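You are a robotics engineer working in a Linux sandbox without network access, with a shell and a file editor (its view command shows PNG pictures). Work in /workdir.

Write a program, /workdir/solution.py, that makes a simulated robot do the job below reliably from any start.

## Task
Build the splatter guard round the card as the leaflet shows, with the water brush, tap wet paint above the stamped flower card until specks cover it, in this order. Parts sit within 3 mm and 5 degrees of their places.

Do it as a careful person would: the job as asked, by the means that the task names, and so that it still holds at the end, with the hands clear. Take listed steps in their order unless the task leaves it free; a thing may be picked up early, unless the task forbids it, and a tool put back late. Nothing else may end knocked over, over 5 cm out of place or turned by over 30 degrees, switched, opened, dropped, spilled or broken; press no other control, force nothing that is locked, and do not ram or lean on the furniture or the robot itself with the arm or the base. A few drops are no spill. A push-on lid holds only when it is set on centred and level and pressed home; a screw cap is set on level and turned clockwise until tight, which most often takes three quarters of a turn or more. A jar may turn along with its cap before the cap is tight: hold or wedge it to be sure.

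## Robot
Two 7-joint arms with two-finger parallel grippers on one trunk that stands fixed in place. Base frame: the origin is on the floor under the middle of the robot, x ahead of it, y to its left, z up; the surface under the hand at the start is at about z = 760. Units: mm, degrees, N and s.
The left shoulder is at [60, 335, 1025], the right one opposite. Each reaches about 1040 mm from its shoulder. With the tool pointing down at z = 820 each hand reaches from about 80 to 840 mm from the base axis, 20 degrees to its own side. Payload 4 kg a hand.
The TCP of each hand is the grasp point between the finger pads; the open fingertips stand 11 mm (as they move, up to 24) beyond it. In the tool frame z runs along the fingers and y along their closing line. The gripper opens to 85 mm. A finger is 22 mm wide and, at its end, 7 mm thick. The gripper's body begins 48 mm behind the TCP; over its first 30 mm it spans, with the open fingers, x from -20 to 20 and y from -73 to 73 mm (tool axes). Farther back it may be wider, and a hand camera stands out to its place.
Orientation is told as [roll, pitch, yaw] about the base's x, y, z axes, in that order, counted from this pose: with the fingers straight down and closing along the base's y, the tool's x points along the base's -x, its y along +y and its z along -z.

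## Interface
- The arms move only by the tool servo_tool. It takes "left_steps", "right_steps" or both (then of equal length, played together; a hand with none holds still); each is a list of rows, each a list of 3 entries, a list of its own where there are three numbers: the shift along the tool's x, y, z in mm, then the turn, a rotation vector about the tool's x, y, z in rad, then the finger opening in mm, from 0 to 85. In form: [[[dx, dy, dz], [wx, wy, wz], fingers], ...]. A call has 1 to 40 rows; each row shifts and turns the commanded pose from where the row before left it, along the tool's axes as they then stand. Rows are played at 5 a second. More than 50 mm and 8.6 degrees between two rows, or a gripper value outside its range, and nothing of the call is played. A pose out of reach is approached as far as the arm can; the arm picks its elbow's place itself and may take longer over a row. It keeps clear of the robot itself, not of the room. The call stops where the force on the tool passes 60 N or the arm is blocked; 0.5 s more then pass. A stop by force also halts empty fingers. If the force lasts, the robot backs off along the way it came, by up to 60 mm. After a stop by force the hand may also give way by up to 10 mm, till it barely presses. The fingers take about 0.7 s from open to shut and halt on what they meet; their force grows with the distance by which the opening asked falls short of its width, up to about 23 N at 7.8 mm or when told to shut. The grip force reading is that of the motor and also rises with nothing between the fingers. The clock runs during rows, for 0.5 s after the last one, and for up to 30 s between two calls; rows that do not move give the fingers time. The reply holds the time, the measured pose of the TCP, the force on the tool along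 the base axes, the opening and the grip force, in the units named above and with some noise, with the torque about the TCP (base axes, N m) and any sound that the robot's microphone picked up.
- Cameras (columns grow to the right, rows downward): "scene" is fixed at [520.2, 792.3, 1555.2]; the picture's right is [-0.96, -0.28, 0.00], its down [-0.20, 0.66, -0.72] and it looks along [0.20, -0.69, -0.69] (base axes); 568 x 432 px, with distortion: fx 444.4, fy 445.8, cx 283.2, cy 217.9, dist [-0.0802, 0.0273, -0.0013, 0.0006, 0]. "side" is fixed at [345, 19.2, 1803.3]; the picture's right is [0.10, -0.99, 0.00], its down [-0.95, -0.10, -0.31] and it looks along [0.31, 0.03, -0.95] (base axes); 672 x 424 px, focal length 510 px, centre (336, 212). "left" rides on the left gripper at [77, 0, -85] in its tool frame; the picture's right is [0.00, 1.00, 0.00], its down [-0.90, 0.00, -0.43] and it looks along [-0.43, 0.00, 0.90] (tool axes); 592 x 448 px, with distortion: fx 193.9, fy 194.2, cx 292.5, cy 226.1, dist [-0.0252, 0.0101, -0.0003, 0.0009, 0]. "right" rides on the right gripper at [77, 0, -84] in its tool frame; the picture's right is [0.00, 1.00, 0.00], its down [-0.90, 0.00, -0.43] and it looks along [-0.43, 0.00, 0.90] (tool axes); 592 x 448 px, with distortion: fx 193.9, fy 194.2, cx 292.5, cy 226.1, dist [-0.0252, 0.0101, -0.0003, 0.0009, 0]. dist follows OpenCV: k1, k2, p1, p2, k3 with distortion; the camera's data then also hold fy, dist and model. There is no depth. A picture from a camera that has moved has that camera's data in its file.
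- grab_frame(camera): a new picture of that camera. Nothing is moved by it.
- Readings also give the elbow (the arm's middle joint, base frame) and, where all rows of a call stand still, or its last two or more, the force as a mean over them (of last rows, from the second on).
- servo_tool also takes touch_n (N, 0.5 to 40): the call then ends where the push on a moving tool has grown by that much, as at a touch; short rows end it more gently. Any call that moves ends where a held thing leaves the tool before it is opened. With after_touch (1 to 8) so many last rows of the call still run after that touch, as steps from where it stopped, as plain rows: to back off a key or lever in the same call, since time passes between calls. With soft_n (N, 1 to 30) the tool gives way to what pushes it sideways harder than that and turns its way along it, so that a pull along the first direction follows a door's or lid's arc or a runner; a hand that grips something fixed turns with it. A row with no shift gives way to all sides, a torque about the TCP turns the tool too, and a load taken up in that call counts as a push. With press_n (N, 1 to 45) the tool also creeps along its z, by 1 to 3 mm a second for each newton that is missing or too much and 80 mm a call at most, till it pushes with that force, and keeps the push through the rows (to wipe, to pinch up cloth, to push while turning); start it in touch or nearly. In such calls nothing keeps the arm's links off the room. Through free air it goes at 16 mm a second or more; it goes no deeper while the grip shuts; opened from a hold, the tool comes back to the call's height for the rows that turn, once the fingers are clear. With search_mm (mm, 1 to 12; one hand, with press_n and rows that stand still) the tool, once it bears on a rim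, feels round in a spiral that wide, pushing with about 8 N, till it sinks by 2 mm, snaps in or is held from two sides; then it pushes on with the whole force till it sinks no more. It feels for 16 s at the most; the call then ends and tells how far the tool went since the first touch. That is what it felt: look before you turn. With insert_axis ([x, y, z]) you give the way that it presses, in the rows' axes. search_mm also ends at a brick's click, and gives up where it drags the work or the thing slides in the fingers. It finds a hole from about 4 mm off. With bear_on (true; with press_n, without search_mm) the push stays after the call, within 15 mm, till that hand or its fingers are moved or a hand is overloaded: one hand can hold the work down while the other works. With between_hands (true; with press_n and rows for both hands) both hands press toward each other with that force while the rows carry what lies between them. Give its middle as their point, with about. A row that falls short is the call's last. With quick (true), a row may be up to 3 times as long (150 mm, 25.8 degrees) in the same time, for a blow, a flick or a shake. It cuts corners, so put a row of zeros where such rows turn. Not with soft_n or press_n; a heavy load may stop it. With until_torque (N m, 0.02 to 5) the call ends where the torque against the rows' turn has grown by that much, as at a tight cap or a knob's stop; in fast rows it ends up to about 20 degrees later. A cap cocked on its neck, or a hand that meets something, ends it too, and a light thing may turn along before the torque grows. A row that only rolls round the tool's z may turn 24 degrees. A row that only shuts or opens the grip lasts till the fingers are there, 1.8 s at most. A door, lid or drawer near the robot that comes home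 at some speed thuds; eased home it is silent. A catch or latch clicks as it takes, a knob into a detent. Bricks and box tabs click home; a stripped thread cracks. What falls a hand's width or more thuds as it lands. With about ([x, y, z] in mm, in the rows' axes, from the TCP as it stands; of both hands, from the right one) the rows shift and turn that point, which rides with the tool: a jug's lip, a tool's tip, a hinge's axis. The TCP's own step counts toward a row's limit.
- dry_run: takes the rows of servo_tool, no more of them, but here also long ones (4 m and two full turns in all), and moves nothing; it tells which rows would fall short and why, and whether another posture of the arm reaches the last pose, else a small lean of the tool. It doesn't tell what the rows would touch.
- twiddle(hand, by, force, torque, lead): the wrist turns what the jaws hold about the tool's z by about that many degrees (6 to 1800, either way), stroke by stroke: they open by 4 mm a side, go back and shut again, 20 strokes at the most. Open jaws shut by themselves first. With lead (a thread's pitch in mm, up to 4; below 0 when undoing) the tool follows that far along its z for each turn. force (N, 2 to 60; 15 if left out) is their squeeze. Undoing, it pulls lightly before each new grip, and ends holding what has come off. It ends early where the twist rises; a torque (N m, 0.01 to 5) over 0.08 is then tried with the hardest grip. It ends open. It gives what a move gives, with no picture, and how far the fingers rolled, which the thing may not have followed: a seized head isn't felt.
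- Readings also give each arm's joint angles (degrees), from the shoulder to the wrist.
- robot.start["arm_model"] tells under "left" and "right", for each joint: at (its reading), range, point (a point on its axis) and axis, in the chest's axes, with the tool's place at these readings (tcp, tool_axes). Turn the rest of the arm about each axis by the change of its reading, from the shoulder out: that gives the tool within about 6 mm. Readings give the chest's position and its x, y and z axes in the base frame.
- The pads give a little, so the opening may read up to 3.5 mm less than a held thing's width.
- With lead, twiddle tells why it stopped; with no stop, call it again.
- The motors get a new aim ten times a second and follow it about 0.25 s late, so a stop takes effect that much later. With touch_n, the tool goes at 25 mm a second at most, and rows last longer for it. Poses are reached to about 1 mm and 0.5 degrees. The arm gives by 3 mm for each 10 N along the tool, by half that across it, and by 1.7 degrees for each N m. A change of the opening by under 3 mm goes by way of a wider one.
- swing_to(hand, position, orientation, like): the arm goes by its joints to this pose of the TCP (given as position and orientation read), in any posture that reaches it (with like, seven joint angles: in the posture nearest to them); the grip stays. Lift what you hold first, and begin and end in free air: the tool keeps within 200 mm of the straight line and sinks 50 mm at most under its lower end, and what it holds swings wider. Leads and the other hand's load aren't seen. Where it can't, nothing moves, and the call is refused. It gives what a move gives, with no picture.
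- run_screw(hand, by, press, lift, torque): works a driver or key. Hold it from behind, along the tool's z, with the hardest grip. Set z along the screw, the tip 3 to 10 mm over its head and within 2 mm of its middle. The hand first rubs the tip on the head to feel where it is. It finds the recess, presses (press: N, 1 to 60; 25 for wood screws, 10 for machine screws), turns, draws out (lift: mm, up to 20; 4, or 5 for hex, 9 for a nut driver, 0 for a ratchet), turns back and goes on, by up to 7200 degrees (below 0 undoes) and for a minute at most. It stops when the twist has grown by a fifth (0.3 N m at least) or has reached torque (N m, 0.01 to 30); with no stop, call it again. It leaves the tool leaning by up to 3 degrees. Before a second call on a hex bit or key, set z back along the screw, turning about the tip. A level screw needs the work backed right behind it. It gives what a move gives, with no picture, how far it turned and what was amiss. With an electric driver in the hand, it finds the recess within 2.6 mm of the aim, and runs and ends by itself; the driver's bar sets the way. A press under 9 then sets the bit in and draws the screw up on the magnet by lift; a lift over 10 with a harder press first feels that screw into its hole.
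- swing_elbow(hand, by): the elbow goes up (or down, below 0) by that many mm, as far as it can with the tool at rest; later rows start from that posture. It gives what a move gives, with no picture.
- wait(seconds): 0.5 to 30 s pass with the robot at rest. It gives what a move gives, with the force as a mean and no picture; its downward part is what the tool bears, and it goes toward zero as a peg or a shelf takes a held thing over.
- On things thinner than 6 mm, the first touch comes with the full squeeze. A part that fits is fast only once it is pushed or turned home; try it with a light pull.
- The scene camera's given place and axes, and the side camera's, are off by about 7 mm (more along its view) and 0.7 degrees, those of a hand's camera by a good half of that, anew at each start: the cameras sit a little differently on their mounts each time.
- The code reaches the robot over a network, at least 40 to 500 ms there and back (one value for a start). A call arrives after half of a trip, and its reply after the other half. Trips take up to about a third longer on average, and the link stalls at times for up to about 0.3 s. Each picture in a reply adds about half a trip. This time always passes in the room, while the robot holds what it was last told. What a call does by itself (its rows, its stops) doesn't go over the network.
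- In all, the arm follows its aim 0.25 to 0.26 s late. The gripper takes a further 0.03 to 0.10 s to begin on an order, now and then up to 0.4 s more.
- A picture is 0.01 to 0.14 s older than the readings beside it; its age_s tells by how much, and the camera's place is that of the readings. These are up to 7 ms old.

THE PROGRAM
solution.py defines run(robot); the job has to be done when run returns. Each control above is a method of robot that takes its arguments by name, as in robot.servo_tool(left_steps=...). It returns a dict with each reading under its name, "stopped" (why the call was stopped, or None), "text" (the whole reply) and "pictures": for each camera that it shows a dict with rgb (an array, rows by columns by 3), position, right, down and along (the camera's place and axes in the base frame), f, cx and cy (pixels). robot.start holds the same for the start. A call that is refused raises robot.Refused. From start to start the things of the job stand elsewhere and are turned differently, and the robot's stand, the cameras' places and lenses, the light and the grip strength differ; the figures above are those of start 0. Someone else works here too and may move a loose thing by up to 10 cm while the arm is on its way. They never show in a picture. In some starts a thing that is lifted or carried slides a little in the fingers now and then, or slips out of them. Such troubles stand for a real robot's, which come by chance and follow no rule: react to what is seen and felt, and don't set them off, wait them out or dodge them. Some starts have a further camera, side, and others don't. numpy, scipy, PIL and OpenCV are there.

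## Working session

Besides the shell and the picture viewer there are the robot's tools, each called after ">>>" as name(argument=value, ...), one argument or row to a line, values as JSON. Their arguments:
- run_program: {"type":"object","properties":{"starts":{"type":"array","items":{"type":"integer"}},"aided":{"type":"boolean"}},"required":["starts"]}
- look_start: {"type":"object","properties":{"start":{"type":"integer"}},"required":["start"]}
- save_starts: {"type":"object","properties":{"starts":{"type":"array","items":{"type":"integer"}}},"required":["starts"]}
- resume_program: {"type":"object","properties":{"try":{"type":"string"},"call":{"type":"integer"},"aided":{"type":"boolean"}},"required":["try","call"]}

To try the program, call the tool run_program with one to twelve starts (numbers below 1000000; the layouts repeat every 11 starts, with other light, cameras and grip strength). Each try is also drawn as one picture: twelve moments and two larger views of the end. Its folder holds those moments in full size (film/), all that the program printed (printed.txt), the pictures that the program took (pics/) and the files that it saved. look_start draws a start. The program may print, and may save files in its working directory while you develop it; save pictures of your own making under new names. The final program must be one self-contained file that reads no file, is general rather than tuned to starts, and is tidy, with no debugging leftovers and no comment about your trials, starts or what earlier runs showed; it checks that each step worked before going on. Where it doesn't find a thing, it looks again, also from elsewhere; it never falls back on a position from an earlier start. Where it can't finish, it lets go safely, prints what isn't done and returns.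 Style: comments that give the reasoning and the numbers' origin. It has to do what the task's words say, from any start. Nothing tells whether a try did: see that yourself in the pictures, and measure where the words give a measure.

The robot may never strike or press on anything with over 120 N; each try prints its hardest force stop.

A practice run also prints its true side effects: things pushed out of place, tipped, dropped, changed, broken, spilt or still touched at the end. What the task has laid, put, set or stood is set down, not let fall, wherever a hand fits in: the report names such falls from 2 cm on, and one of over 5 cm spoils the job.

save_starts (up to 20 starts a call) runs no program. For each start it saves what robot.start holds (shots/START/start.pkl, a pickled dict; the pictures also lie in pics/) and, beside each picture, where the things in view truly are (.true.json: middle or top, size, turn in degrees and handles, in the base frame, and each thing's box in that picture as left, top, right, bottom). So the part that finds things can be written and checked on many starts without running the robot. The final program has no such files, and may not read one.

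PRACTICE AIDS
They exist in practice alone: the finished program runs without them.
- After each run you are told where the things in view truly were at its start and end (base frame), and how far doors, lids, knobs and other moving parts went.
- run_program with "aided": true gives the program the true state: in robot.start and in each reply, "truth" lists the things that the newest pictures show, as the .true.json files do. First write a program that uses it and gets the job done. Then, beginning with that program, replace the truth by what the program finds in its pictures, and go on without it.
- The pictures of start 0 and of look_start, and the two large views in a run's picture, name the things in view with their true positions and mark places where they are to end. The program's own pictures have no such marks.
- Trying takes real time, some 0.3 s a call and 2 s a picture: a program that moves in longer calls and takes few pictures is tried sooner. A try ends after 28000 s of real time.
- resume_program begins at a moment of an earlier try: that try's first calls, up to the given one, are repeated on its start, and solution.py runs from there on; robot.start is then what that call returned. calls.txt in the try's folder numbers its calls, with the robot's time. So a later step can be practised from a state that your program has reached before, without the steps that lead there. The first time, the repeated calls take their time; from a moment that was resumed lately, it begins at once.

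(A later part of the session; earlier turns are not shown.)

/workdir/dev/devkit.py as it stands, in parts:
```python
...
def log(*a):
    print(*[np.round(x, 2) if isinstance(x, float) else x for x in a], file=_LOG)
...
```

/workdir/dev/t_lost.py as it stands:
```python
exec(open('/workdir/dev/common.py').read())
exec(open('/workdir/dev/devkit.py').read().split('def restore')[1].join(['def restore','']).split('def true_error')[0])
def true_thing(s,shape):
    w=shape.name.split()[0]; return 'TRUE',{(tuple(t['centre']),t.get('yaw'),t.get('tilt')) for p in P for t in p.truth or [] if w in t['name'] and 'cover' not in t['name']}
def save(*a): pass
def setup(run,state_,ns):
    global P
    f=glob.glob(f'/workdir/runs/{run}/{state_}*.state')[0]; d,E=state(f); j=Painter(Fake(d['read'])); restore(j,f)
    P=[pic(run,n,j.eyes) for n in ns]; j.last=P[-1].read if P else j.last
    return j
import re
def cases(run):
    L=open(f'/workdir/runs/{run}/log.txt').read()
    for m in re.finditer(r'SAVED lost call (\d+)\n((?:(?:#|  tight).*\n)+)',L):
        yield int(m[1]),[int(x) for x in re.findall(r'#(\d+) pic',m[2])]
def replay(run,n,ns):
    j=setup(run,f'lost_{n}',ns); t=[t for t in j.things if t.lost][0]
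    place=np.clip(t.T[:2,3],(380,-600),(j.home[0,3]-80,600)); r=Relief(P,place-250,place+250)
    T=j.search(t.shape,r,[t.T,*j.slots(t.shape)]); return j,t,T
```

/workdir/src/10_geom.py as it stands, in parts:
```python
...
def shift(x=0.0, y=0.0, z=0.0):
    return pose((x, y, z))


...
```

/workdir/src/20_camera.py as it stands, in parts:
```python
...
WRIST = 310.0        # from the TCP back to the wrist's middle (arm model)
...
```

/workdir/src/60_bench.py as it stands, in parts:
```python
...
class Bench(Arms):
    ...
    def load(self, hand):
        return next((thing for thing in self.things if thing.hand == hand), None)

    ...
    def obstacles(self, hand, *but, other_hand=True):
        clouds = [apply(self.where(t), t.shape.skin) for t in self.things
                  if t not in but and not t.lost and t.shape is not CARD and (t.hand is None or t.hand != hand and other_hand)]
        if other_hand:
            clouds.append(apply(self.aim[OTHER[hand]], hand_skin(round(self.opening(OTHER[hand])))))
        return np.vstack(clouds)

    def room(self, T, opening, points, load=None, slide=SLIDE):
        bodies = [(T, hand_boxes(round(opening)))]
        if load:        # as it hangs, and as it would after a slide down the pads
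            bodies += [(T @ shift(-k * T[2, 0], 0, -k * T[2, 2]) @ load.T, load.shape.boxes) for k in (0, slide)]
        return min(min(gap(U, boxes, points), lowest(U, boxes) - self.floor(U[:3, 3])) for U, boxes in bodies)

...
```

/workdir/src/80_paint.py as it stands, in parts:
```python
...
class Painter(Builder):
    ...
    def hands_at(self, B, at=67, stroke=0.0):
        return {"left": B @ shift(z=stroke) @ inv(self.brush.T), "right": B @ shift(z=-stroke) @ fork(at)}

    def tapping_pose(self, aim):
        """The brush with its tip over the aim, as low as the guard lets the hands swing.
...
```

```bash
cd /workdir; cat > /tmp/d.py <<'E'
import re,sys,glob,numpy as np
for f in sorted(glob.glob('runs/06[25]*/log.txt')):
    L=[l for l in open(f) if l.startswith('#')]
    out=[];base=[]
    for a,b in zip(L,L[1:]):
        ma,mb=re.match(r'#\d+ t([\d.]+)',a),re.match(r'#\d+ t([\d.]+)\s+[LR](\d+)',b)
        if ma and mb:
            dt=float(mb[1])-float(ma[1])-0.2*int(mb[2])-0.5
            if 'quick' in b: out.append(round(dt,1))
            elif 'touch' not in b: base.append(dt)
    print(f[5:17],'lat',np.percentile(base,20).round(2),out)
E
python3 /tmp/d.py; grep quick runs/065_start121/log.txt | sed 's/F\[[^]]*\]//g' | cut -c1-200 | head -8;  grep quick runs/065_start128/log.txt | sed 's/F\[[^]]*\]//g'| cut -c1-200 | head -4; grep -B3 "held thing left" runs/065_start130/log.txt | cut -c1-250 | head -8
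```

```text
062_start101 lat 0.2 [0.6, 0.4, 0.6, 0.4, 0.4, 0.4, 0.5, 0.5, 0.5, 0.6]
062_start107 lat 0.2 []
065_start121 lat 0.2 [0.6, 3.5, 0.5, 2.0, 0.2, 1.1, 0.2, 1.9, 0.8, 2.0, 0.8, 1.4, 0.3, 1.4]
065_start122 lat 0.2 [0.6, 1.5, 0.3, 0.4, 0.2, 0.5, 0.3, 0.5, 0.3, 0.2, 0.3, 0.3]
065_start124 lat 0.36 [0.8, 0.6, 0.8, 0.8, 0.8, 0.8, 0.9, 0.8, 0.6, 1.0, 0.8, 0.5, 0.8, 0.5]
065_start126 lat 0.3 [0.4, 0.4, 0.4, 0.3, 0.3, 0.3, 0.3, 0.3, 0.4, 0.3, 0.3, 0.4, 0.3, 0.3]
065_start128 lat 0.2 [0.5, 0.5, 1.1, 0.4, 0.5, 0.3, 0.4, 0.5]
065_start130 lat 0.1 [0.7, 0.4, 0.6, 0.5, 0.4, 0.7, 0.2, 0.6, 0.7, 0.5, 0.4, 0.5, 0.3]
#272 t597.5  L15 [661.6, 390.5, 942.0]  w13.4 q[-66, 73, -58, 88, -36, 44, 105] e1152 R15 [714.9, 321.3, 925.3]  w85.1 q[36, 68, -27, 62, -29, -31, -54] e1180 {'quick': 1.0}  
#276 t607.6  L15 [728.0, 399.1, 938.4]  w13.4 q[-60, 83, -62, 76, -38, 47, 108] e1077 R15 [783.8, 327.3, 926.8]  w85.1 q[40, 73, -14, 44, -34, -16, -57] e1147 {'quick': 1.0}  
#301 t659.0  L15 [656.7, 393.2, 943.8]  w13.2 q[-68, 75, -62, 88, -31, 43, 102] e1138 R15 [714.7, 322.1, 922.3]  w85.4 q[25, 82, -66, 62, -24, -43, -19] e1088 {'quick': 1.0}  
#305 t667.6  L15 [730.8, 400.0, 939.5]  w13.2 q[-61, 85, -64, 74, -33, 47, 104] e1066 R15 [785.1, 330.5, 926.1]  w85.4 q[29, 84, -61, 42, -34, -28, -11] e1078 {'quick': 1.0}  
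#332 t721.1  L15 [627.7, 393.9, 914.7]  w13.0 q[-71, 79, -63, 93, -27, 40, 104] e1112 R15 [683.8, 321.2, 899.4]  w85.4 q[24, 88, -75, 67, -17, -50, -15] e1046 {'quick': 1.0}  
#336 t729.0  L15 [708.9, 396.4, 949.4]  w13.0 q[-63, 82, -66, 79, -30, 44, 101] e1088 R15 [764.2, 321.7, 936.0]  w85.4 q[25, 85, -73, 50, -28, -35, -6] e1065 {'quick': 1.0}  
#363 t783.4  L15 [621.6, 391.0, 914.6]  w13.3 q[-72, 80, -64, 94, -26, 40, 103] e1109 R15 [675.2, 321.4, 898.9]  w85.2 q[30, 75, -49, 69, -24, -45, -39] e1137 {'quick': 1.0}  
#367 t792.1  L15 [710.5, 388.7, 951.0]  w13.3 q[-63, 83, -67, 80, -29, 43, 101] e1086 R15 [762.5, 320.4, 933.9]  w85.2 q[30, 76, -44, 51, -33, -28, -31] e1134 {'quick': 1.0}  
#261 t545.9  L15 [605.7, 291.0, 941.0]  w13.2 q[-29, 50, 1, 110, -91, 79, 144] e1298 R15 [663.0, 222.8, 926.7]  w85.2 q[81, 78, 74, 92, -162, 44, -4] e1104 {'quick': 1.0}  
#265 t552.6  L15 [682.1, 300.8, 947.8]  w13.2 q[-27, 55, -1, 96, -92, 78, 134] e1270 R15 [733.0, 227.5, 929.4]  w85.2 q[72, 80, 75, 79, -158, 41, -10] e1091 {'quick': 1.0}  
#291 t605.6  L15 [562.3, 289.8, 915.9]  w13.4 q[-29, 52, 5, 118, -92, 82, 154] e1284 R15 [614.0, 220.4, 898.2]  w84.7 q[87, 80, 72, 100, -170, 46, 1] e1093 {'quick': 1.0}  
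#295 t611.9  L15 [583.8, 296.8, 920.0]  w13.4 q[-31, 57, 2, 114, -94, 86, 155] e1253 R15 [644.7, 220.0, 898.8]  w84.7 q[83, 81, 72, 95, -168, 45, -1] e1085 {'quick': 1.0}  
  tap pose (-40, 125) 130
#366 t693.5  L9 [524.0, 416.6, 918.1] F[-0.1, -0.3, 0.1] w13.3 q[-71, 60, -33, 106, -57, 61, 135] e1237 R9 [579.4, 344.9, 902.4] F[0.1, 0.3, -0.5] w85.2 q[40, 69, -40, 79, -30, -54, -49] e1179   
#367 t694.9  R1 [579.2, 345.0, 902.3] F[-0.3, 0.6, -0.2] w18.9   
#368 t696.9  R4 [579.3, 345.4, 903.0] F[0.1, -0.3, 0.4] w12.5  {'stopped': 'stopped in row 4 (right hand): the held thing left the tool; the commanded '} 
MISHAP the right hand was stopped: stopped in row 4 (right hand): the held thing left the tool; the commanded pose is now the measured one
--
  tap pose (-40, 125) 130
#405 t772.1  L9 [524.8, 414.5, 917.1] F[-0.3, 0.2, 0.6] w13.2 q[-46, 59, 6, 108, -79, 94, 152] e1241 R9 [578.1, 344.2, 902.5] F[-0.1, 0.1, 0.0] w85.1 q[35, 74, -52, 79, -27, -58, -39] e1147   
```

```bash
cd /workdir; cat > /tmp/e.py <<'E'
exec(open('/workdir/dev/t_lost.py').read())
j=setup('065_start121','load_251',[])
points=j.obstacles('left',other_hand=False)
for aim in [(-70,8),(-60,8),(-50,8),(-40,8),(-30,8),(-20,8),(-10,8),(10,8),(40,8),(60,16),(70,8)]:
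    B=j.tapping_pose(aim)
    print(aim,[round(j.room(j.hands_at(B,stroke=s)['right'],85,points)) for s in range(0,42,8)],[round(j.room(j.hands_at(B,stroke=-s)['left'],13,points,j.brush,0)) for s in range(0,42,8)],'in',[round(j.room(j.hands_at(B)['right']@shift(z=-b),85,points)) for b in range(0,91,30)])
print(B[:3,:3], WRIST)
E
python3 /tmp/e.py
```

```text
  tap pose (-70, 8) 130
(-70, 8) [34, 33, 33, 34, 33, 32] [40, 40, 40, 40, 40, 40] in [34, 40, 40, 40]
  tap pose (-60, 8) 130
(-60, 8) [30, 27, 27, 27, 26, 23] [40, 40, 40, 40, 39, 35] in [30, 40, 40, 40]
  tap pose (-50, 8) 130
(-50, 8) [27, 24, 23, 23, 21, 16] [40, 40, 40, 40, 34, 29] in [27, 40, 40, 40]
  tap pose (-40, 8) 130
(-40, 8) [22, 17, 14, 14, 16, 12] [40, 40, 40, 40, 32, 25] in [22, 40, 40, 40]
  tap pose (-30, 8) 130
(-30, 8) [20, 14, 7, 5, 6, 9] [40, 40, 40, 40, 32, 25] in [20, 36, 40, 40]
  tap pose (-20, 8) 155
(-20, 8) [40, 36, 28, 21, 15, 8] [40, 40, 40, 40, 40, 40] in [40, 40, 40, 40]
  tap pose (-10, 8) 155
(-10, 8) [36, 31, 27, 21, 13, 6] [40, 40, 40, 40, 40, 40] in [36, 40, 40, 40]
  tap pose (10, 8) 155
(10, 8) [33, 26, 18, 11, 6, 6] [40, 40, 40, 40, 40, 40] in [33, 40, 40, 40]
  tap pose (40, 8) 165
(40, 8) [40, 40, 33, 25, 17, 9] [40, 40, 40, 40, 40, 40] in [40, 40, 40, 40]
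  tap pose (60, 16) 155
(60, 16) [40, 37, 30, 23, 15, 7] [40, 40, 40, 40, 40, 40] in [40, 40, 40, 40]
  tap pose (70, 8) 155
(70, 8) [40, 40, 34, 26, 18, 10] [40, 40, 40, 40, 40, 40] in [40, 40, 40, 40]
[[ 0.56  0.76  0.33]
 [-0.81  0.59  0.01]
 [-0.19 -0.27  0.94]] 310.0
```

```bash
cd /workdir; python3 - <<'E'
import pickle,glob
for f in sorted(glob.glob('runs/065_start121/p[0-9]*.pkl')):
    n=int(f[-7:-4])
    if 218<n<310:
        r=pickle.load(open(f,'rb')); print(n,list(r['pictures'])[0][0],[(t['name'][-4:],t['centre'],t.get('yaw')) for t in r['truth'] if 'rod' in t['name'] or 'rail' in t['name'] or 'long' in t['name']])
E
sed -n '/^#243 /,/^#258 /p' runs/065_start121/log.txt | cut -c1-230; sed -n '/^#275 /,/^#281 /p' runs/065_start121/log.txt | cut -c1-230
```

```text
220 l [('anel', [763.0, 359.0, 799.0], 0.0), ('anel', [764.0, 199.0, 799.0], 0.0), (' rod', [695.0, 279.0, 823.0], 0.0), ('rail', [876.0, 279.0, 770.0], -90.0)]
221 r [('anel', [763.0, 359.0, 799.0], 0.0), ('anel', [764.0, 199.0, 799.0], 0.0), (' rod', [695.0, 279.0, 823.0], 0.0), ('rail', [876.0, 279.0, 770.0], -90.0)]
224 l [('anel', [763.0, 359.0, 799.0], 0.0), ('anel', [764.0, 199.0, 799.0], 0.0), (' rod', [695.0, 279.0, 823.0], 0.0), ('rail', [876.0, 279.0, 770.0], -90.0)]
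225 r [('anel', [763.0, 359.0, 799.0], 0.0), ('anel', [764.0, 199.0, 799.0], 0.0), (' rod', [695.0, 279.0, 823.0], 0.0), ('rail', [876.0, 279.0, 770.0], -90.0)]
228 r [('anel', [763.0, 359.0, 799.0], 0.0), ('anel', [764.0, 199.0, 799.0], 0.0), (' rod', [695.0, 279.0, 823.0], 0.0), ('rail', [876.0, 279.0, 770.0], -90.0)]
236 l [('anel', [763.0, 359.0, 799.0], 0.0), ('anel', [764.0, 199.0, 799.0], 0.0), (' rod', [695.0, 279.0, 823.0], 0.0), ('rail', [876.0, 279.0, 770.0], -90.0)]
237 r [('anel', [763.0, 359.0, 799.0], 0.0), ('anel', [764.0, 199.0, 799.0], 0.0), (' rod', [695.0, 279.0, 823.0], 0.0), ('rail', [876.0, 279.0, 770.0], -90.0)]
250 l [('anel', [763.0, 359.0, 799.0], 0.0), ('anel', [764.0, 199.0, 799.0], 0.0), (' rod', [695.0, 279.0, 823.0], 0.0), ('rail', [876.0, 279.0, 770.0], -90.0)]
251 r [('anel', [763.0, 359.0, 799.0], 0.0), ('anel', [764.0, 199.0, 799.0], 0.0), (' rod', [695.0, 279.0, 823.0], 0.0), ('rail', [876.0, 279.0, 770.0], -90.0)]
262 l [('anel', [763.0, 359.0, 799.0], 0.0), ('anel', [764.0, 199.0, 799.0], 0.0), (' rod', [695.0, 279.0, 823.0], 0.0), ('rail', [876.0, 279.0, 770.0], -90.0)]
263 r [('anel', [763.0, 359.0, 799.0], 0.0), ('anel', [764.0, 199.0, 799.0], 0.0), (' rod', [695.0, 279.0, 823.0], 0.0), ('rail', [876.0, 279.0, 770.0], -90.0)]
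266 l [('anel', [763.0, 359.0, 799.0], 0.0), ('anel', [764.0, 199.0, 799.0], 0.0), (' rod', [695.0, 279.0, 823.0], 0.0), ('rail', [876.0, 279.0, 770.0], -90.0)]
273 l [('anel', [772.0, 358.0, 799.0], 0.0), ('anel', [767.0, 198.0, 799.0], 1.0), (' rod', [701.0, 277.0, 823.0], 178.0), ('rail', [880.0, 279.0, 770.0], -92.0)]
274 r [('anel', [772.0, 358.0, 799.0], 0.0), ('anel', [767.0, 198.0, 799.0], 1.0), (' rod', [701.0, 277.0, 823.0], 178.0), ('rail', [880.0, 279.0, 770.0], -92.0)]
277 l [('anel', [772.0, 358.0, 799.0], 0.0), ('anel', [767.0, 198.0, 799.0], 1.0), (' rod', [701.0, 277.0, 823.0], 178.0), ('rail', [880.0, 279.0, 770.0], -92.0)]
278 r [('anel', [772.0, 358.0, 799.0], 0.0), ('anel', [767.0, 198.0, 799.0], 1.0), (' rod', [701.0, 277.0, 823.0], 178.0), ('rail', [880.0, 279.0, 770.0], -92.0)]
289 l [('anel', [772.0, 358.0, 799.0], 0.0), ('anel', [767.0, 198.0, 799.0], 1.0), (' rod', [701.0, 277.0, 823.0], 178.0), ('rail', [880.0, 279.0, 770.0], -92.0)]
290 r [('anel', [772.0, 358.0, 799.0], 0.0), ('anel', [767.0, 198.0, 799.0], 1.0), (' rod', [701.0, 277.0, 823.0], 178.0), ('rail', [880.0, 279.0, 770.0], -92.0)]
294 r [('anel', [772.0, 358.0, 799.0], 0.0), ('anel', [767.0, 198.0, 799.0], 1.0), (' rod', [701.0, 277.0, 823.0], 178.0), ('rail', [880.0, 279.0, 770.0], -92.0)]
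295 l [('anel', [772.0, 358.0, 799.0], 0.0), ('anel', [767.0, 198.0, 799.0], 1.0), (' rod', [701.0, 277.0, 823.0], 178.0), ('rail', [880.0, 279.0, 770.0], -92.0)]
302 l [('anel', [773.0, 358.0, 799.0], 0.0), ('anel', [768.0, 198.0, 799.0], 0.0), (' rod', [718.0, 269.0, 833.0], -163.0), ('rail', [880.0, 279.0, 770.0], -92.0)]
303 r [('anel', [773.0, 358.0, 799.0], 0.0), ('anel', [768.0, 198.0, 799.0], 0.0), (' rod', [718.0, 269.0, 833.0], -163.0), ('rail', [880.0, 279.0, 770.0], -92.0)]
306 l [('anel', [773.0, 358.0, 799.0], 1.0), ('anel', [768.0, 198.0, 799.0], 1.0), (' rod', [717.0, 269.0, 833.0], 180.0), ('rail', [880.0, 279.0, 770.0], -92.0)]
307 r [('anel', [773.0, 358.0, 799.0], 1.0), ('anel', [768.0, 198.0, 799.0], 1.0), (' rod', [717.0, 269.0, 833.0], 180.0), ('rail', [880.0, 279.0, 770.0], -92.0)]
#243 t538.1  L4 [500.5, 113.4, 893.5] F[-0.4, -0.5, 0.6] w13.3   
  pinch left 11.4 5.7 13.3
#244 t539.4  R2 [499.9, 32.9, 864.3] F[-0.3, -0.2, 0.1] w28.4   
#245 t541.1  R5 [498.8, -24.2, 904.8] F[1.0, 1.5, -0.2] w28.4   
  tap pose (-40, 125) 130
#246 t544.9  L14 [628.6, 511.7, 916.4] F[0.9, 1.0, 0.0] w13.3 q[-70, 75, -50, 74, -33, 64, 105] e1137   
#247 t550.8  R24 [614.2, 386.2, 922.3] F[-0.1, 0.4, 0.3] w85.5 q[34, 89, -81, 64, -19, -58, -11] e1038   
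#248 t553.5 swing_elbow R0 [614.4, 386.8, 923.5] F[-0.3, 0.5, 0.2] w85.5 {'by': 150.0}  
#249 t555.3  R5 [685.8, 436.7, 899.1] F[-0.3, 0.3, 0.2] w85.5   
#250 pic left 
#251 pic right 
  refit brush [-0.14  0.01 -0.32  0.    0.58  0.05] 0.76 rival []
  nozzle 2.5 0.9954252
  crept -2.12 2.34 TRUE (array([-2.18, -0.18, -0.43]), array([99.42,  1.01,  0.2 ])) 4.8
===== load 0
SAVED load call 251
  tap pose (-40, 125) 130
#252 t557.7  L3 [628.1, 511.9, 917.6] F[0.4, 0.6, 0.0] w13.3 R3 [680.0, 444.1, 900.1] F[-0.1, 0.7, -0.3] w85.5   
#253 t559.0  R3 [678.5, 445.8, 900.8] F[-0.5, 0.5, -0.8] w85.5   
#254 t560.6  R1 [678.5, 445.8, 900.9] F[-0.1, 0.4, -1.4] w18.7   
#255 t562.1  R4 [678.6, 445.7, 900.9] F[-0.6, 0.1, 0.6] w12.2   
  pinch right 11.4 3.6 12.2
#256 t564.2  L5 [628.1, 512.0, 917.7] F[-0.6, -0.1, 0.1] w28.7   
#257 t565.5  L3 [628.9, 510.1, 914.3] F[0.0, 0.2, -0.2] w28.7   
#258 t566.7  L1 [629.1, 510.3, 913.9] F[-0.5, 0.1, -0.3] w18.7   
#275 t600.6  L6 [728.6, 400.5, 938.4] F[0.2, 0.4, 0.6] w13.4 R6 [784.8, 330.6, 924.9] F[0.8, -0.4, -0.2] w85.1   
#276 t607.6  L15 [728.0, 399.1, 938.4] F[0.4, 0.1, -0.9] w13.4 q[-60, 83, -62, 76, -38, 47, 108] e1077 R15 [783.8, 327.3, 926.8] F[1.3, 0.0, 0.2] w85.1 q[40, 73, -14, 44, -34, -16, -57] e1147 {'quick': 1.0}  
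#277 pic left 
#278 pic right 
  refit brush [-0.5  -0.   -1.01  0.   -0.73  0.01] 0.41 rival [(array([ 1.82,  0.11, -1.68, -0.02,  7.83,  0.12]), 0.71)]
  nozzle -0.5 1.719598
  crept 0.54 -3.88 TRUE (array([-0.03,  0.13, -0.09]), array([100.89,  -0.83,  -0.09])) 5.9
===== load 1
SAVED load call 278
  tap pose (-40, 125) 130
#279 t611.4  L10 [628.3, 508.8, 911.5] F[0.2, 0.3, 0.0] w13.4 q[-76, 90, -60, 76, -33, 61, 112] e1033 R10 [680.5, 445.0, 902.8] F[0.0, -0.4, 0.7] w85.1 q[56, 80, -5, 32, -71, -20, -32] e1103   
#280 t612.8  R3 [679.2, 445.3, 901.5] F[-0.3, 1.2, -1.3] w85.1   
#281 t614.3  R1 [679.1, 445.4, 901.8] F[0.2, 0.8, -0.1] w19.4   
```

```bash
cd /workdir; ls -t dev | tr '\n' ' '; echo; ls old | tr '\n' ' '; echo; grep -l quick dev/*.py old/* 2>/dev/null; for d in runs/0*/; do n=$(cat $d/log.txt $d/printed.txt 2>/dev/null | grep -c quick); [ "$n" != 0 ] && echo -n "$(basename $d):$n "; done; ls runs/065_start121 | grep -v "pkl\|state\|card"; ls runs/065_start121/film; sed -n '270,274p' runs/065_start121/calls.txt | cut -c1-300
```

```text
v.py track.py lint.py t_dry.py t_lost.py tuft.py truths.py t_z.py t_rail.py t_plan.py t_pen.py t_pal.py t_p2.py t_noz.py t_find.py t_dim2.py t_dim.py t_col.py t_cal3.py t_cal2.py t_cal.py t_br.py t1.py pics.py mot1.py mont.py main_f.py main_d.py main_c.py main_b.py main_a.py lib1.py lab.py job_a.py final.py ed.py devkit.py common.py collect.py cards.py card.py cam0.py br.py base0.py m.sh mk.sh l.sh 
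src_a 
dev/br.py
dev/lab.py
dev/t_dry.py
026_start0:1 027_start0:2 028_start0:3 030_start0:4 031_start0:2 032_start0:1 033_start0:3 034_start0:6 035_start0:3 037_start0:5 038_start0:5 039_start3:13 040_start3:13 041_start3:38 042_start3:23 043_start3:31 044_start3:34 045_start3:27 046_start3:27 047_start3:18 048_start3:18 049_start3:31 050_start3:1 051_start3:24 059_start17:2 060_start17:14 062_start101:10 065_start121:14 065_start122:12 065_start124:14 065_start126:14 065_start128:8 065_start130:13 calls.txt
film
film.png
log.txt
pics
printed.txt
solution.py
00_0s.png
01_83s.png
02_114s.png
03_164s.png
04_231s.png
05_329s.png
06_416s.png
07_575s.png
08_793s.png
09_1033s.png
10_1148s.png
11_1342s.png
270 592.0 s servo_tool
271 593.4 s servo_tool
272 597.5 s servo_tool
273 597.8 s grab_frame
274 598.1 s grab_frame
```

```bash
cd /workdir; cat dev/lab.py | cut -c1-220; for r in 027_start0 030_start0 034_start0 037_start0 039_start3 041_start3 042_start3; do echo "=== $r"; sed -n '/^def run(robot)/,$p' runs/$r/solution.py | tail -14 | cut -c1-200; cat runs/$r/log.txt runs/$r/printed.txt 2>/dev/null | grep -i "speck\|new" | cut -c1-130 | head -12; done
```

```text
LIGHT=11.4
class Lab(Job):
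    def setup(s):
        tr=s.robot.start['truth']; g=lambda w:[t for t in tr if w in t['name']]
        mat=np.array(g('cutting mat')[0]['centre'])
        s.home=level(mat[0]+75,mat[1]-71,777,0); s.placed={}
        s.rail=s.add(RAIL,s.home); s.add(LEAFLET,s.home@BEHIND_RAIL)
        s.board=s.add(BOARD,truth_pose(g('board')[0])); s.add(PALETTE,s.home@level(-156,256,2,-55))
        for t in g('long'): s.add(LONG,truth_pose(t))
        t=s.add(BRUSH,truth_pose([t for t in tr if t['name']=='water brush'][0]))
        if t.T[0,0]>0: t.T=t.T@turn(Z,180)
        for h in OTHER: s.eyes[h].balance([s.look(h)])
        G=jaws(tips_at((50,0,-5),-Z,13),-Z,Y)
        if (t.T@G)[0,0]<0: G=G@turn(Z,180)
        T=t.T@G; s.go_both({'left':[tool((560,280,950),55,-45,-45),30],'right':[shift(z=150)@T,30,shift(z=40)@T,*REST]}); s.move('right',T,*REST,step=10); s.settle('right',T)
        s.move('right',18,15,11,11,11); s.move('right',shift(z=120)@T)
        B=shift(640,130,880)@turn(Z,-50)@turn(Y,5)@turn(X,65)
        s.move('right',B@G,*REST); B=s.measured('right')@inv(G)
        P=jaws((-22,0,-2),slant(60),Y)@shift(z=-7)
        if (B@P)[2,0]<0: P=P@turn(Z,180)
        s.move('left',B@P@shift(z=-90),*REST); s.look('left'); s.move('left',B@P,*REST,step=15); s.settle('left',B@P)
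        s.move('left',18,15,LIGHT,LIGHT,LIGHT); s.look('left'); t.T=inv(P); t.hand='left'; t.grasp=Grasp(P,13,29,0,P,np.eye(4),True)
        s.move('right',40,s.aim['right']@shift(z=-70),step=15); s.look('left'); log(s.inhand())
        s.view()
    def view(s,note='',come=True,leave=True):
        c=apply(s.home,[-133,-1,0])
        T=tool((c[0],c[1]-60,800),25,90,90)
        if come: s.go_both({'left':[tool((c[0]-110,c[1]+140,830),57,-45,-45)],'right':[0,HOLD,HOLD,shift(z=60)@T]},quick=True,step=50,swing=12); s.go('right',T,*REST)
        p=s.look('right')
        g=plane_grid(c[0]+np.arange(-102,102,.5),c[1]+np.arange(-39,39,.5),763.4); at=p.project(g)
        b=sample(p.balanced(),at,cv2.INTER_CUBIC); l=cv2.GaussianBlur(np.log(np.maximum(b,1)+6),(0,0),.8)
        G=plane_grid(c[0]+np.arange(125,-125,-.4),c[1]+np.arange(65,-65,-.4),763.4)
        cv2.imwrite(f'card{s.robot.n:03d}.png',np.clip(sample(p.balanced(),p.project(G),cv2.INTER_CUBIC),0,255).astype(np.uint8)[...,::-1])
        hat=cv2.morphologyEx(l,cv2.MORPH_BLACKHAT,np.ones((13,13),np.uint8))
        pink=l[...,0]-l[...,1]; blot=cv2.morphologyEx((pink>np.median(pink)+.1).astype(np.uint8),cv2.MORPH_OPEN,np.ones((9,9),np.uint8))
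        n,lab,st,cen=cv2.connectedComponentsWithStats(blot); blots=[(int(q[1]/2-102),int(q[0]/2-39),int(np.sqrt(a/np.pi))) for q,a in zip(cen[1:],st[1:,4]) if a<1500]
        sc=hat[...,1]-.8*hat[...,0]
        m=(sc>.035)&(sc==cv2.dilate(sc,np.ones((5,5),np.uint8)))&(cv2.dilate(blot,np.ones((19,19),np.uint8))==0)
        now=np.c_[g[m][:,:2]-c[:2],sc[m]*100]; old=getattr(s,'old',np.zeros((0,3)))
        new=[q for q in now if not len(old) or np.linalg.norm(old[:,:2]-q[:2],axis=1).min()>1.5]; s.old=np.vstack([old,*new])
        log(note,'blots',blots,'all',len(now),'NEW',len(new),*(['mean',np.mean(new,0).round(),'sd',np.std(new,0).round()] if new else []),s.inhand())
        f=[x['centre'] for x in s.robot.truth if 'tuft' in x['name']]
        if f:
            u,v=p.project(np.array(f[0])).round().astype(int); b=p.balanced()[max(v-25,0):v+25,u-25:u+25]
            cv2.imwrite(f'tuft{s.robot.n:03d}.png',np.clip(b,0,255).astype(np.uint8)[...,::-1])
            b=b.reshape(-1,3); r=np.log((b[:,0]+6)/(b[:,1]+6)); log('      tuft',float(np.sort(r)[-20:].mean()),s.last['left_finger_force'])
        if leave: s.go_both({'right':[shift(0,-40,100)@T,85],'left':[shift(z=50)@s.aim['left']]})
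    def inhand(s):
        g=lambda n:[np.array(x['centre']) for x in s.robot.truth if x['name']==n]
        b,f=g('water brush'),g('water brush tuft') or g('water brush head')
        if not(b and f): return ''
        L=inv(s.measured('left')); b,f=apply(L,b[0]),apply(L,f[0]); d=unit(f-b); q=np.array([0,0,7])-b
        s.grip=q@d; return f'grip {q@d:.1f} off {np.cross(d,q)[1]:.1f} angle {np.degrees(np.arcsin(d[0])):.0f}'
    def dip(s,squeeze=0,keep=False,n=6,where=(-11,27)):
        t=s.of(BRUSH)[0]; pal=s.of(PALETTE)[0]
        def dab(d,z):
            p=apply(pal.T,[where[0]+d,where[1],0]); p[2]=z; return shift(*p)@turn(Z,0)@turn(Y,50)@shift(-107)@inv(t.T)
        s.move('left',dab(0,850),dab(0,790),HOLD)
        if squeeze is not None: s.move('left',shift(*(-45*pal.T[:3,1]))@dab(0,790),HOLD,squeeze,*REST,*REST,LIGHT,LIGHT,*REST,dab(0,790),HOLD)
        s.move('left',*[dab(d,767.5) for d in (-2.5,2.5)*n],dab(0,790),*REST,step=10); s.look('left')
        s.move('left',dab(0,860))
    def rig(s,p,ul,ur,at,pitch=0,roll=0):
        t=s.of(BRUSH)[0]; B=shift(*apply(s.home,[-133+p[0],p[1],-14+p[2]]))@turn(Z,-55)@turn(Y,pitch)@turn(X,-roll)@shift(-107)
        return {'left':B@shift(z=ul)@inv(t.T),'right':B@jaws([at,0,ur],Y,-Z)@shift(z=4)}
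    def fork(s,p,Sl,Sr,n=2,at=67,both=False,slow=1,air=False,holds=2,lead=.3,**k):
        """positive S: brush goes down / fork goes up"""
        sg=np.sign(Sl+Sr); mid=s.rig(p,0,0,at,**k); f=Sl/(Sl+Sr); u=sg*(36+(abs(Sl+Sr)-72)*lead)
        R=lambda w:s.rig(p,u*f-w*Sl,-u*(1-f)+w*Sr,at,**k)
        out=mid['right']@shift(z=-100)
        s.go_both({'left':[mid['left']],'right':[out]},quick=True,step=60,swing=15); hs=['left'] if air else OTHER; air or s.go('right',mid['right'])
        s.go_both({h:[R(0)[h]] for h in hs},step=15)
        back=1 if both else 6
        st=s.go_both({h:[*[R((i+1)/slow)[h] for i in range(slow)],*[HOLD]*holds,*[R(1-(i+1)/back)[h] for i in range(back)],HOLD,HOLD]*n+[R(.15)[h],R(.3)[h],mid[h],*REST] for h in hs},quick=True,step=149.95)
        s.go('right',22,out)
        s.view(f'fork {p} Sl {Sl} Sr {Sr} n {n} at {at} both {both} holds {holds} {k} {st or ""}')
    def regrip(s,p,**k):
        s.go('right',s.rig(p,0,0,54,**k)['right'],30,18,15,10.5,10.5,HOLD); s.go('left',20,HOLD,LIGHT,LIGHT,HOLD); s.go('right',40)
    def taps(s,name,p,us,n=1,f=0,at=67,**k):
        """us: height of the head in the fork, per row; f: share of the left hand"""
        R=lambda u:s.rig(p,u*f,-u*(1-f),at,**k); mid=R(0); out=mid['right']@shift(z=-100)
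        s.go_both({'left':[mid['left']],'right':[out]},quick=True,step=60,swing=15); s.go('right',mid['right'])
        s.go_both({h:[R(us[0])[h]] for h in OTHER},step=15)
        hs=['left']*(f>0)+['right']*(f<1); t0=s.last['t']
        st=s.go_both({h:[R(u)[h] for u in us*n+[us[-1]/2,0,0,0]] for h in hs},quick=True,step=149.95); dt=s.last['t']-t0-.2*(len(us)*n+4)
        s.go('right',16,16,40,out)
        s.view(f'taps {p} {name} f {f} at {at} {k} dt {dt:.1f} {st or ""}\n   ')
    def shake(s,p,Sl,Sr,n=8,w=85,at=67,**k):
        R=lambda u:s.rig(p,u*Sl/2,-u*Sr/2,at,**k); mid=R(0); out=mid['right']@shift(z=-100)
        s.go_both({'left':[mid['left']],'right':[out,w]},quick=True,step=60,swing=15); s.go('right',mid['right'])
        hs=['left']*(Sl>0)+['right']*(Sr>0); t0=s.last['t']; us=[.5]+[(-1)**(i+1) for i in range(n)]+[-.4*(-1)**n,0,0,0]
        st=s.go_both({h:[R(u)[h] for u in us] for h in hs},quick=True,step=149.95); dt=s.last['t']-t0-.2*len(us)
        s.look('right'); g=s.inhand(); s.go('right',out)
        s.view(f'shake {p} {Sl} {Sr} n {n} w {w} at {at} {k} dt {dt:.1f} [{g}] {st or ""}\n   ')
    def reseat(s,want=-17,light=None):
        R=s.rig((-20,-110,130),0,0,56,pitch=0,roll=10); out=R['right']@shift(z=-90)
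        s.go_both({'left':[shift(y=80)@R['left']],'right':[out,70]}); s.go('left',R['left']); s.go('right',R['right'],30,20,16.5,13,13,HOLD); s.look('right'); a=s.inhand()
        s.go('left',15,HOLD,R['left']@shift(z=want-s.grip),*REST,LIGHT,LIGHT,HOLD); s.go('right',40,out); s.look('right'); log('reseat',a,'->',s.inhand())
        s.go('left',shift(y=100)@R['left'])
=== 027_start0
def run(robot):
    j=Job(Spy(robot)); j.restore('/workdir/runs/025_start0/b.state'); j.resync('left')
    t=j.of(BRUSH)[0]; rod=np.array([695,278,822.7])
    def at(up,y=0): return tip(t,rod+[0,y,11.5+up],0,0,45)
    j.move('left',at(120),*REST); j.look('left')
    j.move('left',at(20),HOLD,at(160),HOLD,at(20),HOLD,at(120),*REST,step=148,quick=True); j.look('left')
    j.move('left',0,0,*REST); j.look('left')
    j.move('left',at(20),HOLD,at(160),HOLD,at(20),HOLD,at(120),*REST,step=148,quick=True); j.look('left')
    j.move('left',at(38),*REST); j.move('left',at(-7),HOLD,at(120),*REST); j.look('left'); tr(j,'brush')
    j.move('left',10,10,*REST)
    for k in range(3): j.last=j.robot.wait(seconds=20); j.look('left')
    j.go('left',HOLD); j.save('b')
=== 030_start0
def run(robot):
    j=Job(Spy(robot)); j.restore('/workdir/runs/029_start0/a.state'); j.resync('left')
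    t=j.of(BRUSH)[0]; rod=np.array([695,278,822.7])
    def at(up,x=45,a=0): return tip(t,rod+[0,0,11.5/np.cos(np.radians(a))+up],0,a,x)
    view=tool((680,325,920),0,0,0)
    for x,a,up,over in ((45,0,20,3),(45,0,40,5),(45,0,80,7),(45,-5,130,10)):
        j.move('left',at(up,x,a),*REST)
        j.move('left',at(-over,x,a),HOLD,at(60,x,a),*REST,step=149,quick=True); log(j.last['text'].split('chest axes')[1][55:])
        j.move('left',view,*REST); see(j,t)
    j.go('left',HOLD); j.save('b')
=== 034_start0
def run(robot):
    j=Job(Spy(robot)); j.restore('/workdir/runs/029_start0/a.state'); j.resync('left')
    t=j.of(BRUSH)[0]; rod=np.array([695,278,822.7])
    view=tool((680,345,920),0,0,0)
    for over in (22,26,30,34,38,38):
        at=lambda up: knock(t,rod,up,75,roll=-65)
        j.move('left',at(148-over),*REST)
        j.move('left',at(-over),at(148-over),*REST,step=149.9,quick=True); j.move('left',view,*REST); log('over',over); news(see(j,t))
    j.go('left',HOLD); j.save('b')
  specks 0 new [] tuft [146.  69.  95.]
  specks 5 new [(8, -6, 6), (14, -15, 4), (20, 12, 20), (36, -16, 11), (44, -10, 4)] tuft [44. 44. 45.]
  specks 14 new [(-58, 42, 9), (-44, 42, 8), (-35, 38, 4), (-2, 42, 14), (2, 42, 12), (9, 40, 6), (11, 41, 7), (20, -6, 17), (23, 
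  specks 18 new [(-58, 38, 8), (-43, 38, 4), (-10, 42, 11), (-1, 38, 4), (7, 40, 9), (18, 42, 9), (37, 42, 4), (44, 42, 7), (47, 4
  specks 21 new [(-53, 38, 5), (-49, 42, 5), (-47, 40, 4), (-38, 38, 5), (-14, 40, 7), (-12, 38, 12), (-7, 42, 11), (2, 37, 6), (1
  specks 13 new [(-44, 40, 4), (4, 42, 11), (14, 42, 8)] tuft [15.  3.  4.]
=== 037_start0
def run(robot):
    j=Job(Spy(robot)); j.restore('/workdir/runs/036_start0/b.state'); j.resync('left')
    t=j.of(BRUSH)[0]
    for x,n,S in ((750,2,75),(750,2,75),(790,5,75),(720,5,90),(760,9,90)): ring(j,t,np.array([x,278,860.]),n,(S,S))
    j.go('left',HOLD); j.save('c')
  specks 0 new []
  specks 3 new [(36, 24, 12), (48, 4, 13), (54, 22, 5)]
  specks 3 new []
  specks 7 new [(58, -22, 4), (68, -23, 8), (74, -17, 6), (100, -24, 4)]
  specks 8 new [(56, 14, 4), (60, 32, 6)]
=== 039_start3
def run(robot):
    j=Lab(Spy(robot)); j.setup()
    R=j.rig((0,0,120),0,0,67)['right']@shift(z=-140); log(brief(R),strain('right',R),strain('right',R@turn(Z,180)))
    j.move('right',shift(z=100)@R,shift(z=30)@R,*REST); j.save('a')
    j.dip(); j.save('b')
    for x,S in ((-70,90),(-25,105),(20,120),(65,145)): j.fork((x,0,150),S,0)
    j.go('left',HOLD); j.save('c')
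 blots [] all 0 NEW 0 grip -21.3 off -2.1 angle 0
fork (-70, 0, 150) Sl 90 Sr 0 n 2 at 67 both False w 10.0  blots [] all 0 NEW 0 grip -21.5 off -2.2 angle 4
fork (-25, 0, 150) Sl 105 Sr 0 n 2 at 67 both False w 10.0  blots [] all 0 NEW 0 grip -20.5 off -1.4 angle 5
fork (20, 0, 150) Sl 120 Sr 0 n 2 at 67 both False w 10.0  blots [] all 0 NEW 0 grip -20.5 off -1.3 angle -19
fork (65, 0, 150) Sl 145 Sr 0 n 2 at 67 both False w 10.0 stopped in row 2 (right hand): the arm was blocked (hand on the other ar
=== 041_start3
def run(robot):
    j=Lab(Spy(robot)); j.restore('/workdir/runs/040_start3/b.state'); j.resync('left'); j.view()
    for x,S,n in ((-70,85,4),(-70,92,4),(-40,98,4),(-10,105,2),(10,105,2),(30,105,2),(50,105,4),(70,105,4),(-70,105,4),(-40,105,4)): j.fork((x,0,110),S,0,n,pitch=5)
    j.go('left',HOLD); j.save('c')
 blots [] all 0 NEW 0 grip -19.1 off 0.1 angle 1
fork (-70, 0, 110) Sl 85 Sr 0 n 4 at 67 both False {'pitch': 5} w 10.0  blots [] all 11 NEW 11 mean [-73.   6.  11.] sd [ 9. 15.  
fork (-70, 0, 110) Sl 92 Sr 0 n 4 at 67 both False {'pitch': 5} w 10.0  blots [(-76, 6, 11)] all 8 NEW 0 grip -19.3 off -1.6 angle
fork (-40, 0, 110) Sl 98 Sr 0 n 4 at 67 both False {'pitch': 5} w 10.0  blots [(-76, 6, 11), (-44, 4, 9)] all 9 NEW 1 mean [-39. -
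fork (-10, 0, 110) Sl 105 Sr 0 n 2 at 67 both False {'pitch': 5} w 10.0  blots [(-76, 6, 11), (-44, 3, 9)] all 16 NEW 7 mean [-11.
fork (10, 0, 110) Sl 105 Sr 0 n 2 at 67 both False {'pitch': 5} w 10.0  blots [(-76, 6, 11), (-44, 3, 9)] all 20 NEW 3 mean [12.  
fork (30, 0, 110) Sl 105 Sr 0 n 2 at 67 both False {'pitch': 5} w 10.0  blots [(-76, 6, 11), (-44, 3, 9)] all 22 NEW 4 mean [15. 1
fork (50, 0, 110) Sl 105 Sr 0 n 4 at 67 both False {'pitch': 5} w 10.0  blots [(-76, 6, 11), (-44, 3, 9)] all 30 NEW 7 mean [41. 1
fork (70, 0, 110) Sl 105 Sr 0 n 4 at 67 both False {'pitch': 5} w 10.0  blots [(-76, 6, 11), (-44, 3, 9), (22, 14, 5)] all 30 NEW 
fork (-70, 0, 110) Sl 105 Sr 0 n 4 at 67 both False {'pitch': 5} w 10.0  blots [(-76, 6, 12), (-44, 4, 9)] all 34 NEW 2 mean [52. 
fork (-40, 0, 110) Sl 105 Sr 0 n 4 at 67 both False {'pitch': 5} w 10.0  blots [(-76, 5, 12), (-44, 4, 9)] all 34 NEW 0 grip -21.2
=== 042_start3
def run(robot):
    j=Lab(Spy(robot)); j.restore('/workdir/runs/040_start3/b.state'); j.resync('left'); j.view()
    log(j.last['left_finger_force'])
    j.robot.wait(seconds=30); j.view('waited')
    j.fork((-70,0,110),105,0,4,air=True,pitch=5)
    j.fork((-70,0,110),105,0,4,slow=6,pitch=5)
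    j.go('left',11.5,HOLD,HOLD,HOLD); log(j.last['left_finger_force'])
    j.robot.wait(seconds=30); j.view('waited')
    for x,S,n in ((-40,85,4),(0,85,4),(40,92,4)): j.fork((x,0,110),S,0,n,pitch=5)
 blots [] all 0 NEW 0 grip -19.1 off 0.1 angle 1
waited blots [] all 0 NEW 0 grip -19.2 off -1.1 angle -0
fork (-70, 0, 110) Sl 105 Sr 0 n 4 at 67 both False slow 1 air True {'pitch': 5} w 10.0  blots [] all 0 NEW 0 grip -18.4 off -0.0 
fork (-70, 0, 110) Sl 105 Sr 0 n 4 at 67 both False slow 6 air False {'pitch': 5} w 10.0  blots [(-74, 2, 11)] all 0 NEW 0 grip -1
waited blots [(-74, 1, 10)] all 0 NEW 0 grip -19.0 off -1.7 angle -5
fork (-40, 0, 110) Sl 85 Sr 0 n 4 at 67 both False slow 1 air False {'pitch': 5} w 11.5  blots [(-74, 2, 11)] all 5 NEW 5 mean [-4
fork (0, 0, 110) Sl 85 Sr 0 n 4 at 67 both False slow 1 air False {'pitch': 5} w 11.5  blots [(-74, 2, 11)] all 4 NEW 0 grip -18.6
fork (40, 0, 110) Sl 92 Sr 0 n 4 at 67 both False slow 1 air False {'pitch': 5} w 11.5  blots [(-74, 2, 10)] all 7 NEW 2 mean [40.
```

```bash
cd /workdir; for r in 046 047 048 049 051; do echo "=== $r"; cat runs/${r}_start3/log.txt | grep -A1 "^shake\|^taps" | grep -v "^--" | paste - - | sed "s/{'pitch': \([0-9-]*\), 'roll': \([0-9-]*\)}/p\1 r\2/; s/\[grip[^]]*\]//; s/grip .*//; s/  */ /g" | cut -c1-190; done
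```

```text
=== 046
taps (-70, 0, 130) [32, 32, 32, -62, -62, -30, 0, 25, 42] n 4 f 1 at 67 {'pitch': 5} dt 0.7 	 blots [(-70, 1, 11)] all 0 NEW 0 
taps (0, 0, 130) [32, 32, 32, -62, -62, -30, 0, 25, 42] n 4 f 0 at 67 {'pitch': 5} dt 0.7 	 blots [(-71, 1, 11), (-1, -2, 9)] all 0 NEW 0 
taps (60, 0, 150) [-32, -32, -32, 62, 62, 30, 0, -25, -42] n 4 f 0 at 67 {'pitch': 5} dt 0.8 	 blots [(-70, 1, 11), (-1, -2, 9)] all 5 NEW 5 mean [49. 17. 8.] sd [12. 13. 3.] 
taps (-35, 0, 130) [32, 32, 32, -90, 0, 25, 42] n 4 f 1 at 67 {'pitch': 5} dt 0.8 	 blots [(-70, 1, 11), (-1, -2, 9)] all 16 NEW 11 mean [-29. -1. 6.] sd [16. 11. 3.] 
taps (30, 0, 130) [32, 32, 32, -90, 0, 25, 42] n 4 f 0 at 67 {'pitch': 5} dt 0.8 	 blots [(-70, 1, 11), (-1, -2, 9)] all 26 NEW 10 mean [30. -1. 5.] sd [23. 22. 1.] 
taps (-70, 0, 150) [-32, -32, -32, 90, 0, -25, -42] n 4 f 0 at 67 {'pitch': 5} dt 0.9 	 blots [(-70, 1, 11), (-1, -2, 9)] all 26 NEW 0 
taps (0, 0, 130) [-32, -32, -32, 62, 62, 30, 0, -25, -42] n 4 f 1 at 67 {'pitch': 5} dt 0.7 	 blots [(-70, 1, 11), (-1, -2, 9)] all 28 NEW 2 mean [49. 6. 4.] sd [15. 22. 0.] 
taps (60, 0, 130) [32, 32, 32, -62, -62, -30, 0, 25, 42] n 4 f 0.5 at 67 {'pitch': 5} dt 0.7 	 blots [(-70, 1, 11), (-1, -2, 9)] all 28 NEW 2 mean [20. 4. 4.] sd [16. 12. 0.] 
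taps (-35, 0, 110) [32, 32, 32, -62, -62, -30, 0, 25, 42] n 4 f 0 at 67 p25 r25 dt 1.0 	 blots [(-70, 1, 11), (-1, -2, 9)] all 25 NEW 0 
=== 047
shake (-65, 0, 140) 90 90 n 8 w 85 at 67 p5 r20 dt 0.8 	 blots [] all 20 NEW 3 mean [-41. -22. 5.] sd [6. 5. 1.] 
shake (0, 0, 140) 0 149 n 8 w 65 at 67 p5 r20 dt 2.0 	 blots [] all 21 NEW 18 mean [-69. -0. 13.] sd [12. 11. 11.] 
shake (55, 10, 140) 149 0 n 8 w 65 at 67 p5 r20 dt 1.8 	 blots [] all 15 NEW 1 mean [-55. -14. 5.] sd [0. 0. 0.] 
shake (-30, 0, 140) 100 100 n 8 w 85 at 67 p5 r20 dt 0.9 	 blots [] all 13 NEW 9 mean [-70. -10. 7.] sd [21. 13. 3.] 
shake (30, 0, 140) 80 80 n 8 w 85 at 67 p5 r20 dt 0.9 	 blots [] all 16 NEW 14 mean [-68. -14. 8.] sd [25. 11. 7.] 
=== 048
shake (-65, 0, 140) 90 90 n 8 w 85 at 67 p5 r20 dt 0.9 	 blots [] all 34 NEW 34 mean [-50. -12. 13.] sd [37. 17. 7.] 
shake (0, 0, 140) 0 100 n 8 w 45 at 67 p5 r20 dt 1.6 	 blots [] all 41 NEW 9 mean [-37. 5. 11.] sd [31. 25. 7.] 
shake (55, 10, 140) 100 0 n 8 w 45 at 67 p5 r20 dt 0.8 	 blots [] all 46 NEW 6 mean [ 44. -10. 10.] sd [16. 17. 4.] 
shake (-30, 0, 140) 100 100 n 8 w 85 at 67 p5 r20 dt 0.9 	 blots [] all 51 NEW 5 mean [-44. -1. 6.] sd [19. 22. 1.] 
shake (30, 0, 140) 80 80 n 8 w 85 at 67 p5 r20 dt -0.5 stopped in row 8 (left hand): the held thing left the tool; the commanded pose is now the measured one	 blots [] all 83 NEW 33 mean [22
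=== 049
taps (-55, 0, 130) one f 1 at 67 p5 r15 dt 2.0 	 blots [] all 11 NEW 11 mean [-79. 1. 18.] sd [13. 15. 8.] 
taps (0, 0, 130) one f 0 at 67 p5 r15 dt 1.5 	 blots [] all 14 NEW 4 mean [-14. -8. 11.] sd [42. 18. 8.] 
taps (50, 10, 130) two f 0 at 67 p5 r15 dt 0.7 	 blots [] all 29 NEW 17 mean [44. -8. 13.] sd [12. 16. 8.] 
taps (-25, 0, 130) two f 1 at 67 p5 r15 dt 1.1 	 blots [] all 31 NEW 1 mean [ 37. -21. 18.] sd [0. 0. 0.] 
taps (25, 0, 130) one f 0.5 at 67 p5 r15 dt 1.4 	 blots [] all 30 NEW 1 mean [-102. 10. 4.] sd [0. 0. 0.] 
taps (-60, 0, 130) one f 1 at 52 p5 r15 dt 1.6 	 blots [] all 42 NEW 10 mean [-75. -15. 18.] sd [12. 16. 10.] 
taps (50, 10, 130) one f 1 at 80 p5 r15 dt 1.5 	 blots [] all 56 NEW 19 mean [ 42. -13. 15.] sd [11. 11. 7.] 
taps (0, 0, 130) one f 1 at 35 p5 r15 dt 1.5 	 blots [] all 68 NEW 14 mean [ 16. -11. 14.] sd [43. 21. 6.] 
=== 051
shake (-55, 10, 130) 84 84 n 8 w 85 at 67 p0 r15 dt 1.4 	 blots [] all 42 NEW 42 mean [-35. -6. 16.] sd [46. 18. 10.] 
shake (0, 10, 130) 78 78 n 8 w 85 at 67 p0 r15 dt 1.4 	 blots [] all 69 NEW 29 mean [-5. -1. 16.] sd [26. 20. 9.] 
shake (50, 15, 130) 84 84 n 8 w 85 at 67 p0 r15 dt 1.4 	 blots [] all 72 NEW 4 mean [13. 13. 7.] sd [61. 14. 5.] 
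shake (-30, 10, 130) 84 84 n 8 w 85 at 67 p0 r15 dt 1.4 	 blots [] all 90 NEW 18 mean [-25. -9. 24.] sd [16. 19. 15.] 
shake (25, 10, 130) 90 90 n 8 w 85 at 67 p0 r15 dt -0.7 stopped in row 7 (left hand): the held thing left the tool; the commanded pose is now the measured one	 blots [] all 100 NEW 10 mean [
shake (-55, 10, 130) 84 84 n 8 w 85 at 78 p0 r15 dt 0.7 	 blots [] all 102 NEW 1 mean [65. 38. 10.] sd [0. 0. 0.] 
shake (50, 10, 130) 78 78 n 8 w 85 at 50 p0 r15 dt 1.5 	 blots [] all 99 NEW 0 
```

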